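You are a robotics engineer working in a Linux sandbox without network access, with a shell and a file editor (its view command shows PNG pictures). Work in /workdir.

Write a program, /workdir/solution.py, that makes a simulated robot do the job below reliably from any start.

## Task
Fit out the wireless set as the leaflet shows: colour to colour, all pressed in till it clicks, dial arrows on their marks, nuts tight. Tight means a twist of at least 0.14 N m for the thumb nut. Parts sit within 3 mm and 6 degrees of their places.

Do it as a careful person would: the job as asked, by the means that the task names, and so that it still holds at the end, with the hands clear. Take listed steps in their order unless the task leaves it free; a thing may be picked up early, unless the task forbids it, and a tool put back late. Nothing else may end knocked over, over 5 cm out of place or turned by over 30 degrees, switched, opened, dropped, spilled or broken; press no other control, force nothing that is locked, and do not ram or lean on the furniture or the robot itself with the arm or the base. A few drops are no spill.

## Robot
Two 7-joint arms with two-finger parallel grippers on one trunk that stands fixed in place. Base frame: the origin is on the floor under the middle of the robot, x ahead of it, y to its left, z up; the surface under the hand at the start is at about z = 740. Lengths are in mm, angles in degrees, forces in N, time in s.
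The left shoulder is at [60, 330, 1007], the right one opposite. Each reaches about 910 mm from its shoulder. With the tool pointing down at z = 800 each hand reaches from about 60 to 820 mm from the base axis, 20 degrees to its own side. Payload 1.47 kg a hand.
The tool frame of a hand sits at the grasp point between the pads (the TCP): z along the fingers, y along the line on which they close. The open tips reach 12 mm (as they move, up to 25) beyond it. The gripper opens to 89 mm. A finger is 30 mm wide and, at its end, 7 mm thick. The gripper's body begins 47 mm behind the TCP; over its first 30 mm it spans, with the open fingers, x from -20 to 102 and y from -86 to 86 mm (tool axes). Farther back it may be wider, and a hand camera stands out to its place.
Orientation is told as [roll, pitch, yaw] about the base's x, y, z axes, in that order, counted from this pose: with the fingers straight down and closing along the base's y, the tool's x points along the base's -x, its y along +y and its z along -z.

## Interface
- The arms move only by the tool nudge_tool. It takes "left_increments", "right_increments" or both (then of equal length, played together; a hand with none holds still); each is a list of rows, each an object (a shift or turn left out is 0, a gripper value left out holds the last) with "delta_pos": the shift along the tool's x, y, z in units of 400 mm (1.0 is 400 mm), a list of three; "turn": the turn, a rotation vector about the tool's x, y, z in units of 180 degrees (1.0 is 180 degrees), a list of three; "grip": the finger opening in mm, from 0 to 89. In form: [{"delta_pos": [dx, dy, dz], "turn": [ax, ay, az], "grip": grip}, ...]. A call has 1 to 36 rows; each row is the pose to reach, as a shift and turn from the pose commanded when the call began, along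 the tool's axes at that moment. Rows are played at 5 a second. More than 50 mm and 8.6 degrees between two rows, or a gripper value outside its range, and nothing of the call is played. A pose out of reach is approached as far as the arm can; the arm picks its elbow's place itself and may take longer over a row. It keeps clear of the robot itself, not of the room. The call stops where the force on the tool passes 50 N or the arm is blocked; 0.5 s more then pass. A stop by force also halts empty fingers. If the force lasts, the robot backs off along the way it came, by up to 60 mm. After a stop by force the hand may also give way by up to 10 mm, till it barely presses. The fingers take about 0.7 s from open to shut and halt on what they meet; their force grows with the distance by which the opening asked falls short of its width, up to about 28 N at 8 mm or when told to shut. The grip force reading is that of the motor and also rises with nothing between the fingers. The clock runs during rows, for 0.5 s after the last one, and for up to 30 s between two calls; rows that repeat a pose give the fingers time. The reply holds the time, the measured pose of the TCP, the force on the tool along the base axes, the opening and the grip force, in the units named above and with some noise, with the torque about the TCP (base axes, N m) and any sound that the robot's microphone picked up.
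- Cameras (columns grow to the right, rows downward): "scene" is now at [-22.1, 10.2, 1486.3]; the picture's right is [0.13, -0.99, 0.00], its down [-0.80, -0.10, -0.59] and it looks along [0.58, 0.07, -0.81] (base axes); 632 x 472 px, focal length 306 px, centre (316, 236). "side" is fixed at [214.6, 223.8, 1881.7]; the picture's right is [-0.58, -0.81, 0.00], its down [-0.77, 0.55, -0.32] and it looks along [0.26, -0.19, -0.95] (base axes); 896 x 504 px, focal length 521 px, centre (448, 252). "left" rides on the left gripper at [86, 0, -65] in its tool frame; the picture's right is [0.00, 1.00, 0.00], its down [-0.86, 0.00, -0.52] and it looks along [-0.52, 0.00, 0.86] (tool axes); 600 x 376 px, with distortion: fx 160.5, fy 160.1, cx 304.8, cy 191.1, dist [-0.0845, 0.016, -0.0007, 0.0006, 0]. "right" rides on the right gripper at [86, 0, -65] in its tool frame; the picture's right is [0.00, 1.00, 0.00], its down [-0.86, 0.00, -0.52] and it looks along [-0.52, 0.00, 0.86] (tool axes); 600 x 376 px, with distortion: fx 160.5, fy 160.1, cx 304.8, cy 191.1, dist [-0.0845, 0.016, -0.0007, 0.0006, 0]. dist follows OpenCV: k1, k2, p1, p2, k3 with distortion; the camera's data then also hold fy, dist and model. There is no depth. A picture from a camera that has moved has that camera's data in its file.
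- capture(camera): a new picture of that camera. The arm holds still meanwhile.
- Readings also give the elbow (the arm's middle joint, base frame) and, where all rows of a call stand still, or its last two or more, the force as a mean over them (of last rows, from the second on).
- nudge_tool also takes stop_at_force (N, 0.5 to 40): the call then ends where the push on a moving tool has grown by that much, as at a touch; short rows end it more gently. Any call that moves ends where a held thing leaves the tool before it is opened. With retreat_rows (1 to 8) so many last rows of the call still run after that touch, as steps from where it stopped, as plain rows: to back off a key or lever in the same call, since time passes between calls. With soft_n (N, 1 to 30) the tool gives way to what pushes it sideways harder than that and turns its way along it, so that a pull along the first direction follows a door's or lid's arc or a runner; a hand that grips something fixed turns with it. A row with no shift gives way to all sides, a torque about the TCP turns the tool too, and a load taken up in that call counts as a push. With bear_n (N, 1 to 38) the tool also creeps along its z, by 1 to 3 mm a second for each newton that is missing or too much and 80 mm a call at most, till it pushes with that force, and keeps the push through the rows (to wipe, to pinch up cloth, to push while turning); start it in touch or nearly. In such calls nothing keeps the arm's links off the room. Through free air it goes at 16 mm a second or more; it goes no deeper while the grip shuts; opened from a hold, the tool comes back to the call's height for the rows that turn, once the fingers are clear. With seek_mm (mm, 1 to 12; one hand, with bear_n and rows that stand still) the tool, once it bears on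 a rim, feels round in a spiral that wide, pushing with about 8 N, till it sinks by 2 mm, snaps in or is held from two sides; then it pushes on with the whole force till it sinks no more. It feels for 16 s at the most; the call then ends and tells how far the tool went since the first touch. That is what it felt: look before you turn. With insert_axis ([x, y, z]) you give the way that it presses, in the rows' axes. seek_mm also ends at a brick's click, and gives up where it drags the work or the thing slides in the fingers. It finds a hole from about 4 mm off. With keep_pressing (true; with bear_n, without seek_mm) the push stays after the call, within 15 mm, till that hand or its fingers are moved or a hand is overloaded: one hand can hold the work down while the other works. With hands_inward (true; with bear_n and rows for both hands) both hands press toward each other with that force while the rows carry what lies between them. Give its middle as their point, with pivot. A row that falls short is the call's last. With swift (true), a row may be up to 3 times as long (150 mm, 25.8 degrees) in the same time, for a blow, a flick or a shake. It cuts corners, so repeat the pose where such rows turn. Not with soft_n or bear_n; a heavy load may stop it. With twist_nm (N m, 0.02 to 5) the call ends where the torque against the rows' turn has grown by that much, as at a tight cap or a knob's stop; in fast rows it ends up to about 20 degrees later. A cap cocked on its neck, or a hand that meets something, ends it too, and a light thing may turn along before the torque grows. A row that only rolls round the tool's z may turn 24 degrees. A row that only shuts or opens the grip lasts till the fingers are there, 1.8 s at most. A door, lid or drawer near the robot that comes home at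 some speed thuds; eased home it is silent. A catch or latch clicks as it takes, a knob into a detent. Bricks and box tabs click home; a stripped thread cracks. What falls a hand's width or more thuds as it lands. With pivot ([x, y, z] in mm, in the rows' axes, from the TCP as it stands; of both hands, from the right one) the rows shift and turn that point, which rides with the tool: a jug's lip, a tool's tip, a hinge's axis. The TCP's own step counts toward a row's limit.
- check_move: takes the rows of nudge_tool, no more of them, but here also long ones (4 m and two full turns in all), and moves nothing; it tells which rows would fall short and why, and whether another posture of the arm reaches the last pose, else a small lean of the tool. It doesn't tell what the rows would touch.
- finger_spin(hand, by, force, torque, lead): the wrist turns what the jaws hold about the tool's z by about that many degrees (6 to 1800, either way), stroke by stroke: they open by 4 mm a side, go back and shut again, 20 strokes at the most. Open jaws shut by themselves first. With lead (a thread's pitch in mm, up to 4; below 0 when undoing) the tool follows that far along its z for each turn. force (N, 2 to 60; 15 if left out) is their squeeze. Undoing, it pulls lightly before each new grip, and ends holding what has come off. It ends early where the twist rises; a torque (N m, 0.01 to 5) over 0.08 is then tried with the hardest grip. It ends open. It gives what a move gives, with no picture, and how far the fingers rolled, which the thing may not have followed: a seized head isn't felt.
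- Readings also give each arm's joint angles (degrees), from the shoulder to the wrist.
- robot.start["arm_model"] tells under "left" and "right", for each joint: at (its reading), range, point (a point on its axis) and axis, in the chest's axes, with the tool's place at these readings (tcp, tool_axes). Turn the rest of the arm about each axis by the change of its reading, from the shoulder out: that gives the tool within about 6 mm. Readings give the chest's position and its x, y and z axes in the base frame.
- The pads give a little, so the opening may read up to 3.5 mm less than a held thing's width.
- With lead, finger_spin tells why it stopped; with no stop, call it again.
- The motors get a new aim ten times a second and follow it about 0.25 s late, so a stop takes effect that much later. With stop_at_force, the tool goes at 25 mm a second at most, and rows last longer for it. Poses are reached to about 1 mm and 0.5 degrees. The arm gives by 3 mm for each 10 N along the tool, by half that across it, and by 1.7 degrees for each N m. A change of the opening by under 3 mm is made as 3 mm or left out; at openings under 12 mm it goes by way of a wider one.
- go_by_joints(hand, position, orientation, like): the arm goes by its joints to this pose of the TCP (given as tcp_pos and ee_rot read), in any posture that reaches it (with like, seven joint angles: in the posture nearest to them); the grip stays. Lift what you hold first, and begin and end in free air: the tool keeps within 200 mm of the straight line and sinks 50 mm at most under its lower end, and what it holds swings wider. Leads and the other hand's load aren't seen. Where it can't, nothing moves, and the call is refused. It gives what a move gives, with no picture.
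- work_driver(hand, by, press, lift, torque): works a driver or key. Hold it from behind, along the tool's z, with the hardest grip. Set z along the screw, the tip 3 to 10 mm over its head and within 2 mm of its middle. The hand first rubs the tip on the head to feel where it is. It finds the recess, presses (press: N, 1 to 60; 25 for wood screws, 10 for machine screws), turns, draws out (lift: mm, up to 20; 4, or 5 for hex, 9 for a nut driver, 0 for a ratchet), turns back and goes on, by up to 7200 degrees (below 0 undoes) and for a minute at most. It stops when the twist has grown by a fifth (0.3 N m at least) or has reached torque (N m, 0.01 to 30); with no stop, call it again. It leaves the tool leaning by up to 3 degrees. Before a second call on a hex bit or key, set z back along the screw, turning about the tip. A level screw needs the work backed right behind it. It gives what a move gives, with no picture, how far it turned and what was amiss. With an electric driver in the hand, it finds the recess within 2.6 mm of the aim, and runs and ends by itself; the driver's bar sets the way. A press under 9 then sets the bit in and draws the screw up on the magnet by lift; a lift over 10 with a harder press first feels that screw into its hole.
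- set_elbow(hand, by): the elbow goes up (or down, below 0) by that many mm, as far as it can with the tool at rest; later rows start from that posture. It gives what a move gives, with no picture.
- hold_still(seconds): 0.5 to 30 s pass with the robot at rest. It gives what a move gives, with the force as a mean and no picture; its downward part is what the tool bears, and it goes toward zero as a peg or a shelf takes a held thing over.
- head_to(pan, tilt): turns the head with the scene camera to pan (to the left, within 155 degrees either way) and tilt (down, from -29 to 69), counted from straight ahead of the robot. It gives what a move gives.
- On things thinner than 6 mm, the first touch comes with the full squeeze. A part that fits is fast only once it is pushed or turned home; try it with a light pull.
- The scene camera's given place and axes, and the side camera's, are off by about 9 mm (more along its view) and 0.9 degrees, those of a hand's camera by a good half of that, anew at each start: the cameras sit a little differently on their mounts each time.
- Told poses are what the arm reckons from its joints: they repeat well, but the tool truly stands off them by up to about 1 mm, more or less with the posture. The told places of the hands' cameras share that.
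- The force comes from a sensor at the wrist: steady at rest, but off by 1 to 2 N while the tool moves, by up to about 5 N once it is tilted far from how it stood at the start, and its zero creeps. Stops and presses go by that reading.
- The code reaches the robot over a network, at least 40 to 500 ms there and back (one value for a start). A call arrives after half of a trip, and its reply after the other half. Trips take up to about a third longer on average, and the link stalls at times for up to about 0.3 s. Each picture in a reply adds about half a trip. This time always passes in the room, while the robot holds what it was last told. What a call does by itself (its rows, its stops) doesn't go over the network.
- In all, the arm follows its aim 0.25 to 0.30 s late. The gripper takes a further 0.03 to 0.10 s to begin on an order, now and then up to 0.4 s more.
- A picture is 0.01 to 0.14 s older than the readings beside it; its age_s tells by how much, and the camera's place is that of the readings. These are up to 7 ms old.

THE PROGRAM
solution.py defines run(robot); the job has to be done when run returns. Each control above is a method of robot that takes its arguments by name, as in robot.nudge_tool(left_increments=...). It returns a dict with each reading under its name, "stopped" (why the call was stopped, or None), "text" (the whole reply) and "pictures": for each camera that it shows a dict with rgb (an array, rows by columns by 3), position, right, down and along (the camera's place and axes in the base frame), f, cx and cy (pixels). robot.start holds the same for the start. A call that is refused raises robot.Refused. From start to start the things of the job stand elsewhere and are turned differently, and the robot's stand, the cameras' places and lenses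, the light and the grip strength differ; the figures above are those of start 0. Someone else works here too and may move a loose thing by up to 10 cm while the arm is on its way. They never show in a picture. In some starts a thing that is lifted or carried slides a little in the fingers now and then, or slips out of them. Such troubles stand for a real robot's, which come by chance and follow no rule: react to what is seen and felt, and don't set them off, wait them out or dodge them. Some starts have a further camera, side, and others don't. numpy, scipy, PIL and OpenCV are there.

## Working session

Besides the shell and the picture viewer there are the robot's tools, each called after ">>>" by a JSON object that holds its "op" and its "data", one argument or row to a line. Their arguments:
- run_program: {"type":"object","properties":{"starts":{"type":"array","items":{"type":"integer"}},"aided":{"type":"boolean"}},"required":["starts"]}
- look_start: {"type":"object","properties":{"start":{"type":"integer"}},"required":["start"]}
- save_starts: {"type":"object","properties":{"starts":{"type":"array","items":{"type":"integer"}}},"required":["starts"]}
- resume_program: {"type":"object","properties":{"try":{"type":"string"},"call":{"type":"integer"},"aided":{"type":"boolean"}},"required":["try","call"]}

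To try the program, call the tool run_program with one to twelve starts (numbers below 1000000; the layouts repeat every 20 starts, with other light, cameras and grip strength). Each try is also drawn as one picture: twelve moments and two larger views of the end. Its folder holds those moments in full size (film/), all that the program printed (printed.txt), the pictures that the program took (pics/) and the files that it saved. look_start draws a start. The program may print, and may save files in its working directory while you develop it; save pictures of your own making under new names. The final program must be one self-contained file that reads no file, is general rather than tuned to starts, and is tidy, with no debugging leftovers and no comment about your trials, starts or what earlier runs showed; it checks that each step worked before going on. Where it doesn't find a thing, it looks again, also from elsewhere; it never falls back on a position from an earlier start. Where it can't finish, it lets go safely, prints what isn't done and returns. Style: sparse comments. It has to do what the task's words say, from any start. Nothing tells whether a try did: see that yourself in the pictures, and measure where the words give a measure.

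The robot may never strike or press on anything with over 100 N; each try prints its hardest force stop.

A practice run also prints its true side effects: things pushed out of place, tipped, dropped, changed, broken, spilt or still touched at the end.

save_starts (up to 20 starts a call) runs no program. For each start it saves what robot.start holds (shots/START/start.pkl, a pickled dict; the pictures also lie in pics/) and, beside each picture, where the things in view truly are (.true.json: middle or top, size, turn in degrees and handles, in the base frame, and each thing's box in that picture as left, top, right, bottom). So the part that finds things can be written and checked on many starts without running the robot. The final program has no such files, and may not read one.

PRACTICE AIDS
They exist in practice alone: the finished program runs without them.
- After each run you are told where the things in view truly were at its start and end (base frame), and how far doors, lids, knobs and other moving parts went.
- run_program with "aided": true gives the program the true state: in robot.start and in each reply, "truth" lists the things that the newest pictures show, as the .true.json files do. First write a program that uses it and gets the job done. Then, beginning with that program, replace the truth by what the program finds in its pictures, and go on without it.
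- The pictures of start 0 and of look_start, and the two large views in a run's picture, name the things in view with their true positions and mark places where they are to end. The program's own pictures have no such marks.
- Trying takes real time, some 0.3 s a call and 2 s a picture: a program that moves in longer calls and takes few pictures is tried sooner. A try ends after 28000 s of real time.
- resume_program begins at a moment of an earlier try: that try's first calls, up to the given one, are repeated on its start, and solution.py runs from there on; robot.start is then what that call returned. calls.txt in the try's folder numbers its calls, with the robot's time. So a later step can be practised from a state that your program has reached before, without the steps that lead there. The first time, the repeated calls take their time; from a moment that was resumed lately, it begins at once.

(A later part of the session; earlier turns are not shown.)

>>> {"op": "run_program", "data": {
  "starts": [1000,1002,1004,1005,1006,1009,1010,1011,1014,1016,1017,1018],
  "aided": true
}}

```text
start 1000: the program ran to its end; ended at 2632 s after 1472 calls; force stops 0; side effects: none; picture: runs/021_start1000/film.png
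truly, at the start (base frame, mm): wireless case middle [508.0, 53.0, 792.0], turned 90.0 degrees; copper link middle [440.0, -250.0, 766.0], turned -90.0 degrees; thumb nut middle [365.0, 408.0, 747.0], turned 150.0 degrees; thumb nut middle [611.0, 492.0, 763.0], turned -133.0 degrees; resistor cartridge middle [504.0, -305.0, 766.0], turned -90.0 degrees; small knob middle [356.0, -215.0, 751.0], turned -126.0 degrees; small knob middle [366.0, -330.0, 751.0], turned 70.0 degrees; tuning dial middle [578.0, -248.0, 767.0], turned 24.0 degrees; tuning dial middle [511.0, -394.0, 751.0], turned 64.0 degrees; red plug middle [512.0, 601.0, 747.0], turned 6.0 degrees; yellow plug middle [439.0, 574.0, 747.0], turned 122.0 degrees; blue plug middle [552.0, 255.0, 747.0], turned -94.0 degrees; green coil middle [680.0, -250.0, 792.0], turned -90.0 degrees; red coil middle [680.0, -312.0, 788.0], turned -90.0 degrees; cream coil middle [714.0, 98.0, 749.0], turned 29.0 degrees; silver valve middle [594.0, 405.0, 775.0], turned -72.0 degrees
truly, at the end (base frame, mm): wireless case middle [508.0, 53.0, 792.0], turned 90.0 degrees; copper link middle [504.0, 179.0, 829.0], turned 90.0 degrees; thumb nut middle [503.0, 143.0, 839.0], turned -93.0 degrees; thumb nut middle [504.0, 213.0, 839.0], turned -164.0 degrees; resistor cartridge middle [503.0, 74.0, 828.0], turned -90.0 degrees; small knob middle [584.0, 216.0, 832.0], turned 150.0 degrees; small knob middle [583.0, 8.0, 832.0], turned -97.0 degrees; tuning dial middle [583.0, 78.0, 832.0], turned 91.0 degrees; tuning dial middle [584.0, 153.0, 832.0], turned 89.0 degrees; red plug middle [582.0, -112.0, 838.0], turned -132.0 degrees; yellow plug middle [582.0, -77.0, 838.0], turned 86.0 degrees; blue plug middle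 [582.0, -42.0, 839.0], turned -48.0 degrees; green coil middle [502.0, -102.0, 867.0], turned -91.0 degrees; red coil middle [502.0, -42.0, 863.0], turned -91.0 degrees; cream coil middle [503.0, 18.0, 860.0], turned 90.0 degrees; silver valve middle [429.0, -81.0, 864.0], turned 88.0 degrees

start 1002: the program ran to its end; ended at 2691 s after 1278 calls; force stops 0; side effects: none; picture: runs/021_start1002/film.png
truly, at the start (base frame, mm): wireless case middle [493.0, 178.0, 792.0], turned 84.0 degrees; copper link middle [440.0, -150.0, 766.0], turned -90.0 degrees; thumb nut middle [464.0, 513.0, 763.0], turned -76.0 degrees; thumb nut middle [562.0, 652.0, 747.0], turned 100.0 degrees; resistor cartridge middle [503.0, -205.0, 766.0], turned -90.0 degrees; small knob middle [675.0, 73.0, 751.0], turned -100.0 degrees; small knob middle [712.0, -22.0, 751.0], turned 132.0 degrees; tuning dial middle [654.0, -295.0, 751.0], turned -18.0 degrees; tuning dial middle [568.0, -252.0, 765.0], turned 179.0 degrees; red plug middle [695.0, 312.0, 747.0], turned 15.0 degrees; yellow plug middle [698.0, 640.0, 747.0], turned 123.0 degrees; blue plug middle [505.0, 642.0, 747.0], turned 163.0 degrees; green coil middle [680.0, -150.0, 792.0], turned -90.0 degrees; red coil middle [680.0, -212.0, 788.0], turned -90.0 degrees; cream coil middle [695.0, 162.0, 749.0], turned -53.0 degrees; silver valve middle [611.0, 656.0, 759.0], turned 147.0 degrees
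truly, at the end (base frame, mm): wireless case middle [493.0, 178.0, 792.0], turned 84.0 degrees; copper link middle [501.0, 302.0, 829.0], turned -96.0 degrees; thumb nut middle [498.0, 268.0, 839.0], turned 174.0 degrees; thumb nut middle [506.0, 338.0, 839.0], turned -103.0 degrees; resistor cartridge middle [490.0, 200.0, 828.0], turned 84.0 degrees; small knob middle [563.0, 125.0, 832.0], turned -123.0 degrees; small knob middle [586.0, 332.0, 832.0], turned 161.0 degrees; tuning dial middle [579.0, 269.0, 832.0], turned 83.0 degrees; tuning dial middle [570.0, 195.0, 832.0], turned 84.0 degrees; red plug middle [549.0, 6.0, 839.0], turned 2.0 degrees; yellow plug middle [553.0, 41.0, 838.0], turned 122.0 degrees; blue plug middle [557.0, 75.0, 839.0], turned -15.0 degrees; green coil middle [471.0, 25.0, 867.0], turned -98.0 degrees; red coil middle [477.0, 84.0, 863.0], turned -97.0 degrees; cream coil middle [484.0, 144.0, 859.0], turned 84.0 degrees; silver valve middle [420.0, 231.0, 865.0], turned 84.0 degrees

start 1004: the program ran to its end; ended at 3131 s after 1563 calls; force stops 0; side effects: none; picture: runs/021_start1004/film.png
truly, at the start (base frame, mm): wireless case middle [595.0, 130.0, 792.0], turned -90.0 degrees; copper link middle [443.0, -199.0, 766.0], turned -88.0 degrees; thumb nut middle [543.0, 612.0, 747.0], turned -96.0 degrees; thumb nut middle [486.0, 602.0, 747.0], turned 7.0 degrees; resistor cartridge middle [508.0, -252.0, 766.0], turned -88.0 degrees; small knob middle [457.0, -51.0, 751.0], turned -168.0 degrees; small knob middle [675.0, -120.0, 767.0], turned 149.0 degrees; tuning dial middle [568.0, -123.0, 767.0], turned -160.0 degrees; tuning dial middle [589.0, -242.0, 767.0], turned -38.0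 degrees; red plug middle [434.0, 308.0, 747.0], turned 173.0 degrees; yellow plug middle [396.0, 339.0, 747.0], turned -118.0 degrees; blue plug middle [392.0, 298.0, 747.0], turned 80.0 degrees; green coil middle [683.0, -191.0, 792.0], turned -88.0 degrees; red coil middle [685.0, -253.0, 788.0], turned -88.0 degrees; cream coil middle [697.0, -361.0, 749.0], turned -9.0 degrees; silver valve middle [656.0, 606.0, 759.0], turned -95.0 degrees
truly, at the end (base frame, mm): wireless case middle [595.0, 130.0, 792.0], turned -90.0 degrees; copper link middle [599.0, 5.0, 829.0], turned -90.0 degrees; thumb nut middle [600.0, -30.0, 839.0], turned -163.0 degrees; thumb nut middle [600.0, 40.0, 839.0], turned -135.0 degrees; resistor cartridge middle [600.0, 108.0, 828.0], turned 90.0 degrees; small knob middle [520.0, 175.0, 832.0], turned 162.0 degrees; small knob middle [520.0, -33.0, 832.0], turned -176.0 degrees; tuning dial middle [520.0, 105.0, 832.0], turned -88.0 degrees; tuning dial middle [520.0, 30.0, 832.0], turned -91.0 degrees; red plug middle [520.0, 295.0, 838.0], turned 57.0 degrees; yellow plug middle [520.0, 260.0, 838.0], turned 123.0 degrees; blue plug middle [520.0, 225.0, 838.0], turned -118.0 degrees; green coil middle [600.0, 285.0, 867.0], turned -91.0 degrees; red coil middle [600.0, 225.0, 863.0], turned -90.0 degrees; cream coil middle [600.0, 165.0, 860.0], turned 89.0 degrees; silver valve middle [672.0, 85.0, 864.0], turned -93.0 degrees

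start 1005: the program ran to its end; ended at 2476 s after 1217 calls; force stops 0; side effects: none; picture: runs/021_start1005/film.png
truly, at the start (base frame, mm): wireless case middle [645.0, 130.0, 792.0], turned -90.0 degrees; copper link middle [499.0, -204.0, 766.0], turned -86.0 degrees; thumb nut middle [411.0, 403.0, 747.0], turned 59.0 degrees; thumb nut middle [415.0, 491.0, 747.0], turned 107.0 degrees; resistor cartridge middle [567.0, -254.0, 766.0], turned -86.0 degrees; small knob middle [685.0, -108.0, 767.0], turned -102.0 degrees; small knob middle [621.0, -349.0, 751.0], turned 1.0 degrees; tuning dial middle [629.0, -232.0, 767.0], turned -75.0 degrees; tuning dial middle [474.0, -12.0, 751.0], turned 169.0 degrees; red plug middle [465.0, 158.0, 747.0], turned -96.0 degrees; yellow plug middle [465.0, 353.0, 747.0], turned -131.0 degrees; blue plug middle [458.0, 295.0, 747.0], turned 125.0 degrees; green coil middle [739.0, -186.0, 792.0], turned -86.0 degrees; red coil middle [743.0, -248.0, 788.0], turned -86.0 degrees; cream coil middle [431.0, -221.0, 749.0], turned 90.0 degrees; silver valve middle [572.0, 590.0, 759.0], turned 124.0 degrees
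truly, at the end (base frame, mm): wireless case middle [645.0, 130.0, 792.0], turned -90.0 degrees; copper link middle [650.0, 6.0, 829.0], turned 90.0 degrees; thumb nut middle [650.0, 40.0, 839.0], turned 51.0 degrees; thumb nut middle [650.0, -30.0, 839.0], turned -19.0 degrees; resistor cartridge middle [650.0, 109.0, 829.0], turned -90.0 degrees; small knob middle [570.0, 175.0, 832.0], turned -84.0 degrees; small knob middle [570.0, -33.0, 832.0], turned 81.0 degrees; tuning dial middle [570.0, 30.0, 832.0], turned -90.0 degrees; tuning dial middle [570.0, 105.0, 832.0], turned -89.0 degrees; red plug middle [570.0, 295.0, 838.0], turned -90.0 degrees; yellow plug middle [570.0, 260.0, 838.0], turned 43.0 degrees; blue plug middle [570.0, 225.0, 838.0], turned -168.0 degrees; green coil middle [650.0, 285.0, 867.0], turned -90.0 degrees; red coil middle [650.0, 225.0, 863.0], turned -92.0 degrees; cream coil middle [650.0, 165.0, 860.0], turned 89.0 degrees; silver valve middle [722.0, 86.0, 865.0], turned -89.0 degrees

start 1006: the program ran to its end; ended at 3678 s after 1966 calls; force stops 0; side effects: none; picture: runs/021_start1006/film.png
truly, at the start (base frame, mm): wireless case middle [487.0, 92.0, 792.0], turned 88.0 degrees; copper link middle [388.0, -271.0, 766.0], turned -91.0 degrees; thumb nut middle [365.0, 458.0, 763.0], turned -121.0 degrees; thumb nut middle [313.0, 162.0, 747.0], turned 85.0 degrees; resistor cartridge middle [451.0, -327.0, 766.0], turned -91.0 degrees; small knob middle [622.0, -384.0, 751.0], turned -94.0 degrees; small knob middle [452.0, -397.0, 752.0], turned -11.0 degrees; tuning dial middle [534.0, -225.0, 767.0], turned -126.0 degrees; tuning dial middle [540.0, -409.0, 751.0], turned -114.0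 degrees; red plug middle [487.0, 554.0, 747.0], turned 61.0 degrees; yellow plug middle [668.0, 76.0, 747.0], turned -77.0 degrees; blue plug middle [312.0, 374.0, 747.0], turned -168.0 degrees; green coil middle [628.0, -274.0, 792.0], turned -91.0 degrees; red coil middle [627.0, -336.0, 788.0], turned -91.0 degrees; cream coil middle [668.0, -121.0, 749.0], turned -59.0 degrees; silver valve middle [404.0, 545.0, 759.0], turned -73.0 degrees
truly, at the end (base frame, mm): wireless case middle [487.0, 92.0, 792.0], turned 88.0 degrees; copper link middle [487.0, 217.0, 829.0], turned -92.0 degrees; thumb nut middle [485.0, 182.0, 839.0], turned 173.0 degrees; thumb nut middle [488.0, 252.0, 839.0], turned 127.0 degrees; resistor cartridge middle [483.0, 113.0, 829.0], turned -92.0 degrees; small knob middle [560.0, 44.0, 832.0], turned -63.0 degrees; small knob middle [568.0, 252.0, 832.0], turned 174.0 degrees; tuning dial middle [563.0, 114.0, 832.0], turned 88.0 degrees; tuning dial middle [566.0, 189.0, 832.0], turned 87.0 degrees; red plug middle [555.0, -76.0, 838.0], turned -117.0 degrees; yellow plug middle [557.0, -41.0, 838.0], turned -2.0 degrees; blue plug middle [558.0, -6.0, 838.0], turned 143.0 degrees; green coil middle [476.0, -63.0, 867.0], turned -93.0 degrees; red coil middle [478.0, -3.0, 863.0], turned -92.0 degrees; cream coil middle [481.0, 57.0, 860.0], turned -92.0 degrees; silver valve middle [410.0, 140.0, 865.0], turned 90.0 degrees

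start 1009: the program ran to its end; ended at 2644 s after 1269 calls; force stops 0; side effects: none; picture: runs/021_start1009/film.png
truly, at the start (base frame, mm): wireless case middle [578.0, 36.0, 792.0], turned -92.0 degrees; copper link middle [438.0, -295.0, 766.0], turned -91.0 degrees; thumb nut middle [424.0, 277.0, 763.0], turned 37.0 degrees; thumb nut middle [367.0, 372.0, 747.0], turned -120.0 degrees; resistor cartridge middle [501.0, -351.0, 766.0], turned -91.0 degrees; small knob middle [388.0, -212.0, 751.0], turned 12.0 degrees; small knob middle [379.0, -19.0, 751.0], turned -123.0 degrees; tuning dial middle [563.0, -235.0, 767.0], turned -90.0 degrees; tuning dial middle [684.0, -222.0, 767.0], turned 135.0 degrees; red plug middle [363.0, 286.0, 747.0], turned -134.0 degrees; yellow plug middle [579.0, 510.0, 747.0], turned 48.0 degrees; blue plug middle [520.0, 524.0, 747.0], turned -72.0 degrees; green coil middle [678.0, -298.0, 792.0], turned -91.0 degrees; red coil middle [678.0, -360.0, 788.0], turned -91.0 degrees; cream coil middle [694.0, -421.0, 749.0], turned -16.0 degrees; silver valve middle [486.0, 420.0, 775.0], turned -111.0 degrees
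truly, at the end (base frame, mm): wireless case middle [578.0, 36.0, 792.0], turned -92.0 degrees; copper link middle [580.0, -89.0, 829.0], turned 88.0 degrees; thumb nut middle [580.0, -54.0, 839.0], turned 63.0 degrees; thumb nut middle [579.0, -124.0, 839.0], turned -90.0 degrees; resistor cartridge middle [582.0, 15.0, 828.0], turned 88.0 degrees; small knob middle [499.0, -125.0, 832.0], turned -44.0 degrees; small knob middle [504.0, 83.0, 832.0], turned -107.0 degrees; tuning dial middle [500.0, -62.0, 832.0], turned -91.0 degrees; tuning dial middle [502.0, 13.0, 832.0], turned -92.0 degrees; red plug middle [507.0, 203.0, 838.0], turned -92.0 degrees; yellow plug middle [506.0, 168.0, 839.0], turned 71.0 degrees; blue plug middle [505.0, 133.0, 838.0], turned -125.0 degrees; green coil middle [587.0, 191.0, 867.0], turned -92.0 degrees; red coil middle [585.0, 131.0, 863.0], turned -92.0 degrees; cream coil middle [584.0, 71.0, 860.0], turned -91.0 degrees; silver valve middle [659.0, 169.0, 864.0], turned -90.0 degrees

start 1010: the program ran to its end; ended at 3017 s after 1657 calls; force stops 0; side effects: none; picture: runs/021_start1010/film.png
truly, at the start (base frame, mm): wireless case middle [595.0, 30.0, 792.0], turned -90.0 degrees; copper link middle [439.0, -283.0, 766.0], turned -99.0 degrees; thumb nut middle [412.0, 449.0, 763.0], turned -143.0 degrees; thumb nut middle [567.0, 446.0, 763.0], turned -56.0 degrees; resistor cartridge middle [492.0, -348.0, 766.0], turned -99.0 degrees; small knob middle [430.0, -110.0, 751.0], turned 47.0 degrees; small knob middle [429.0, -12.0, 751.0], turned -106.0 degrees; tuning dial middle [415.0, -389.0, 763.0], turned -116.0 degrees; tuning dial middle [599.0, -291.0, 767.0], turned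 171.0 degrees; red plug middle [592.0, 243.0, 747.0], turned -24.0 degrees; yellow plug middle [407.0, 141.0, 747.0], turned -160.0 degrees; blue plug middle [379.0, 443.0, 747.0], turned 163.0 degrees; green coil middle [676.0, -323.0, 792.0], turned -99.0 degrees; red coil middle [666.0, -384.0, 788.0], turned -99.0 degrees; cream coil middle [647.0, -194.0, 772.0], turned -107.0 degrees; silver valve middle [628.0, 475.0, 766.0], turned 123.0 degrees
truly, at the end (base frame, mm): wireless case middle [595.0, 31.0, 792.0], turned -90.0 degrees; copper link middle [600.0, -94.0, 829.0], turned -90.0 degrees; thumb nut middle [600.0, -59.0, 839.0], turned 154.0 degrees; thumb nut middle [600.0, -129.0, 839.0], turned -164.0 degrees; resistor cartridge middle [600.0, 8.0, 828.0], turned 90.0 degrees; small knob middle [520.0, -132.0, 832.0], turned 12.0 degrees; small knob middle [520.0, 76.0, 832.0], turned -91.0 degrees; tuning dial middle [520.0, -69.0, 832.0], turned -91.0 degrees; tuning dial middle [520.0, 6.0, 832.0], turned -92.0 degrees; red plug middle [520.0, 196.0, 838.0], turned 93.0 degrees; yellow plug middle [520.0, 161.0, 838.0], turned 2.0 degrees; blue plug middle [520.0, 126.0, 838.0], turned -124.0 degrees; green coil middle [600.0, 186.0, 867.0], turned -91.0 degrees; red coil middle [600.0, 126.0, 863.0], turned -91.0 degrees; cream coil middle [600.0, 66.0, 860.0], turned -90.0 degrees; silver valve middle [673.0, -15.0, 865.0], turned -93.0 degrees

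start 1011: the program ran to its end; ended at 2669 s after 1441 calls; force stops 0; side effects: none; picture: runs/021_start1011/film.png
truly, at the start (base frame, mm): wireless case middle [645.0, 180.0, 792.0], turned -90.0 degrees; copper link middle [482.0, -159.0, 766.0], turned -101.0 degrees; thumb nut middle [439.0, 442.0, 747.0], turned 47.0 degrees; thumb nut middle [528.0, 509.0, 763.0], turned 165.0 degrees; resistor cartridge middle [533.0, -225.0, 766.0], turned -101.0 degrees; small knob middle [680.0, -63.0, 752.0], turned 174.0 degrees; small knob middle [464.0, 20.0, 751.0], turned 81.0 degrees; tuning dial middle [472.0, -66.0, 767.0], turned -14.0 degrees; tuning dial middle [620.0, -206.0, 767.0], turned 12.0 degrees; red plug middle [589.0, 395.0, 747.0], turned 18.0 degrees; yellow plug middle [464.0, 190.0, 747.0], turned 117.0 degrees; blue plug middle [478.0, 643.0, 747.0], turned -75.0 degrees; green coil middle [717.0, -204.0, 792.0], turned -101.0 degrees; red coil middle [706.0, -265.0, 788.0], turned -101.0 degrees; cream coil middle [471.0, 101.0, 749.0], turned 62.0 degrees; silver valve middle [563.0, 678.0, 759.0], turned -6.0 degrees
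truly, at the end (base frame, mm): wireless case middle [645.0, 180.0, 792.0], turned -90.0 degrees; copper link middle [649.0, 55.0, 829.0], turned 90.0 degrees; thumb nut middle [650.0, 20.0, 839.0], turned -50.0 degrees; thumb nut middle [650.0, 90.0, 839.0], turned 28.0 degrees; resistor cartridge middle [650.0, 159.0, 828.0], turned -90.0 degrees; small knob middle [570.0, 17.0, 832.0], turned 153.0 degrees; small knob middle [570.0, 225.0, 832.0], turned 111.0 degrees; tuning dial middle [570.0, 155.0, 832.0], turned -89.0 degrees; tuning dial middle [570.0, 80.0, 832.0], turned -89.0 degrees; red plug middle [570.0, 345.0, 838.0], turned 147.0 degrees; yellow plug middle [570.0, 310.0, 838.0], turned 178.0 degrees; blue plug middle [570.0, 275.0, 838.0], turned -18.0 degrees; green coil middle [650.0, 335.0, 867.0], turned 91.0 degrees; red coil middle [650.0, 275.0, 863.0], turned -91.0 degrees; cream coil middle [650.0, 215.0, 860.0], turned 89.0 degrees; silver valve middle [723.0, 315.0, 864.0], turned -92.0 degrees

start 1014: the program ran to its end; ended at 3324 s after 1791 calls; force stops 0; side effects: none; picture: runs/021_start1014/film.png
truly, at the start (base frame, mm): wireless case middle [651.0, 173.0, 792.0], turned -90.0 degrees; copper link middle [500.0, -135.0, 766.0], turned -90.0 degrees; thumb nut middle [444.0, 584.0, 750.0], turned -146.0 degrees; thumb nut middle [518.0, 652.0, 747.0], turned -82.0 degrees; resistor cartridge middle [563.0, -190.0, 766.0], turned -90.0 degrees; small knob middle [616.0, -195.0, 767.0], turned 146.0 degrees; small knob middle [489.0, -289.0, 751.0], turned 149.0 degrees; tuning dial middle [451.0, 0.0, 751.0], turned 45.0 degrees; tuning dial middle [633.0, -86.0, 767.0], turned 144.0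 degrees; red plug middle [594.0, 648.0, 747.0], turned -32.0 degrees; yellow plug middle [430.0, 511.0, 747.0], turned 153.0 degrees; blue plug middle [411.0, 600.0, 747.0], turned 91.0 degrees; green coil middle [740.0, -135.0, 792.0], turned -90.0 degrees; red coil middle [740.0, -197.0, 788.0], turned -90.0 degrees; cream coil middle [657.0, -305.0, 749.0], turned -117.0 degrees; silver valve middle [496.0, 508.0, 775.0], turned 31.0 degrees
truly, at the end (base frame, mm): wireless case middle [651.0, 173.0, 792.0], turned -90.0 degrees; copper link middle [657.0, 47.0, 829.0], turned -90.0 degrees; thumb nut middle [657.0, 13.0, 839.0], turned 43.0 degrees; thumb nut middle [656.0, 83.0, 839.0], turned 122.0 degrees; resistor cartridge middle [656.0, 150.0, 828.0], turned 90.0 degrees; small knob middle [577.0, 9.0, 832.0], turned 179.0 degrees; small knob middle [575.0, 217.0, 832.0], turned 5.0 degrees; tuning dial middle [576.0, 147.0, 832.0], turned -89.0 degrees; tuning dial middle [576.0, 72.0, 832.0], turned -91.0 degrees; red plug middle [575.0, 337.0, 838.0], turned 67.0 degrees; yellow plug middle [575.0, 302.0, 838.0], turned -106.0 degrees; blue plug middle [575.0, 267.0, 839.0], turned 165.0 degrees; green coil middle [655.0, 328.0, 867.0], turned -89.0 degrees; red coil middle [655.0, 268.0, 863.0], turned 91.0 degrees; cream coil middle [655.0, 208.0, 860.0], turned -90.0 degrees; silver valve middle [728.0, 308.0, 865.0], turned -90.0 degrees

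start 1016: the program ran to its end; ended at 2537 s after 1186 calls; force stops 0; side effects: none; picture: runs/021_start1016/film.png
truly, at the start (base frame, mm): wireless case middle [595.0, 80.0, 792.0], turned -90.0 degrees; copper link middle [459.0, -268.0, 766.0], turned -88.0 degrees; thumb nut middle [457.0, 543.0, 747.0], turned -137.0 degrees; thumb nut middle [445.0, 286.0, 747.0], turned 102.0 degrees; resistor cartridge middle [524.0, -321.0, 766.0], turned -88.0 degrees; small knob middle [428.0, 115.0, 751.0], turned -8.0 degrees; small knob middle [422.0, -113.0, 751.0], turned 68.0 degrees; tuning dial middle [583.0, -322.0, 767.0], turned 165.0 degrees; tuning dial middle [700.0, -391.0, 751.0], turned 123.0 degrees; red plug middle [520.0, 582.0, 747.0], turned 3.0 degrees; yellow plug middle [351.0, 242.0, 747.0], turned 125.0 degrees; blue plug middle [702.0, 569.0, 747.0], turned 35.0 degrees; green coil middle [699.0, -260.0, 792.0], turned -88.0 degrees; red coil middle [701.0, -322.0, 788.0], turned -88.0 degrees; cream coil middle [697.0, -198.0, 784.0], turned -88.0 degrees; silver valve middle [599.0, 579.0, 759.0], turned 17.0 degrees
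truly, at the end (base frame, mm): wireless case middle [595.0, 80.0, 792.0], turned -90.0 degrees; copper link middle [600.0, -45.0, 829.0], turned -90.0 degrees; thumb nut middle [600.0, -10.0, 839.0], turned 21.0 degrees; thumb nut middle [600.0, -80.0, 839.0], turned 55.0 degrees; resistor cartridge middle [600.0, 57.0, 828.0], turned 90.0 degrees; small knob middle [520.0, -83.0, 832.0], turned -94.0 degrees; small knob middle [520.0, 125.0, 832.0], turned 113.0 degrees; tuning dial middle [520.0, -20.0, 832.0], turned -89.0 degrees; tuning dial middle [520.0, 55.0, 832.0], turned -91.0 degrees; red plug middle [520.0, 245.0, 839.0], turned 3.0 degrees; blue plug middle [520.0, 175.0, 838.0], turned -1.0 degrees; green coil middle [600.0, 235.0, 867.0], turned -92.0 degrees; red coil middle [600.0, 175.0, 863.0], turned -91.0 degrees; cream coil middle [600.0, 115.0, 860.0], turned -90.0 degrees; silver valve middle [672.0, 216.0, 865.0], turned -89.0 degrees; blue valve middle [672.0, 125.0, 865.0], turned -94.0 degrees

start 1017: the program ran to its end; ended at 2308 s after 1096 calls; force stops 0; side effects: none; picture: runs/021_start1017/film.png
truly, at the start (base frame, mm): wireless case middle [647.0, 85.0, 792.0], turned -90.0 degrees; copper link middle [501.0, -231.0, 766.0], turned -94.0 degrees; thumb nut middle [412.0, 358.0, 747.0], turned -85.0 degrees; thumb nut middle [468.0, 82.0, 747.0], turned -118.0 degrees; resistor cartridge middle [560.0, -290.0, 766.0], turned -94.0 degrees; small knob middle [450.0, -253.0, 752.0], turned 103.0 degrees; small knob middle [713.0, -407.0, 751.0], turned -38.0 degrees; tuning dial middle [638.0, -183.0, 767.0], turned 99.0 degrees; tuning dial middle [468.0, -37.0, 751.0], turned 173.0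 degrees; red plug middle [483.0, 529.0, 747.0], turned 136.0 degrees; yellow plug middle [402.0, 183.0, 747.0], turned -129.0 degrees; blue plug middle [480.0, 264.0, 747.0], turned 139.0 degrees; green coil middle [740.0, -247.0, 792.0], turned -94.0 degrees; red coil middle [736.0, -309.0, 788.0], turned -94.0 degrees; cream coil middle [628.0, -377.0, 749.0], turned 8.0 degrees; silver valve middle [691.0, 594.0, 759.0], turned 156.0 degrees
truly, at the end (base frame, mm): wireless case middle [647.0, 85.0, 792.0], turned -90.0 degrees; copper link middle [652.0, -40.0, 829.0], turned 90.0 degrees; thumb nut middle [653.0, -75.0, 839.0], turned -36.0 degrees; thumb nut middle [652.0, -5.0, 839.0], turned -93.0 degrees; resistor cartridge middle [652.0, 62.0, 828.0], turned -90.0 degrees; small knob middle [572.0, 130.0, 832.0], turned -136.0 degrees; small knob middle [573.0, -78.0, 832.0], turned 15.0 degrees; tuning dial middle [572.0, 60.0, 832.0], turned -88.0 degrees; tuning dial middle [572.0, -15.0, 832.0], turned -89.0 degrees; red plug middle [571.0, 250.0, 839.0], turned 45.0 degrees; yellow plug middle [571.0, 215.0, 838.0], turned -170.0 degrees; blue plug middle [571.0, 180.0, 838.0], turned -139.0 degrees; green coil middle [651.0, 240.0, 867.0], turned -90.0 degrees; red coil middle [651.0, 180.0, 863.0], turned -89.0 degrees; cream coil middle [652.0, 120.0, 860.0], turned -91.0 degrees; silver valve middle [724.0, 221.0, 864.0], turned -91.0 degrees

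start 1018: the program ran to its end; ended at 2703 s after 1491 calls; force stops 0; side effects: none; picture: runs/021_start1018/film.png
truly, at the start (base frame, mm): wireless case middle [545.0, 130.0, 792.0], turned -90.0 degrees; copper link middle [400.0, -211.0, 766.0], turned -89.0 degrees; thumb nut middle [327.0, 432.0, 747.0], turned -47.0 degrees; thumb nut middle [606.0, 337.0, 747.0], turned -157.0 degrees; resistor cartridge middle [465.0, -265.0, 766.0], turned -89.0 degrees; small knob middle [363.0, 130.0, 751.0], turned 119.0 degrees; small knob middle [323.0, -144.0, 751.0], turned -79.0 degrees; tuning dial middle [544.0, -160.0, 767.0], turned -124.0 degrees; tuning dial middle [575.0, -342.0, 751.0], turned -56.0 degrees; red plug middle [636.0, 592.0, 747.0], turned 159.0 degrees; yellow plug middle [331.0, 300.0, 747.0], turned -101.0 degrees; blue plug middle [575.0, 644.0, 747.0], turned 123.0 degrees; green coil middle [640.0, -206.0, 792.0], turned -89.0 degrees; red coil middle [642.0, -268.0, 788.0], turned -89.0 degrees; cream coil middle [639.0, -144.0, 784.0], turned -89.0 degrees; silver valve middle [411.0, 651.0, 759.0], turned -124.0 degrees
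truly, at the end (base frame, mm): wireless case middle [545.0, 130.0, 792.0], turned -90.0 degrees; copper link middle [549.0, 5.0, 829.0], turned -90.0 degrees; thumb nut middle [550.0, 40.0, 839.0], turned 34.0 degrees; thumb nut middle [550.0, -30.0, 839.0], turned 36.0 degrees; resistor cartridge middle [550.0, 108.0, 828.0], turned 90.0 degrees; small knob middle [470.0, -33.0, 832.0], turned 88.0 degrees; small knob middle [470.0, 175.0, 832.0], turned -123.0 degrees; tuning dial middle [470.0, 105.0, 832.0], turned -91.0 degrees; tuning dial middle [470.0, 30.0, 832.0], turned -90.0 degrees; red plug middle [470.0, 295.0, 838.0], turned 85.0 degrees; yellow plug middle [470.0, 260.0, 838.0], turned -100.0 degrees; blue plug middle [470.0, 225.0, 838.0], turned -136.0 degrees; green coil middle [550.0, 285.0, 867.0], turned -91.0 degrees; red coil middle [550.0, 225.0, 863.0], turned -91.0 degrees; cream coil middle [550.0, 165.0, 860.0], turned -90.0 degrees; silver valve middle [622.0, 265.0, 865.0], turned -89.0 degrees
```

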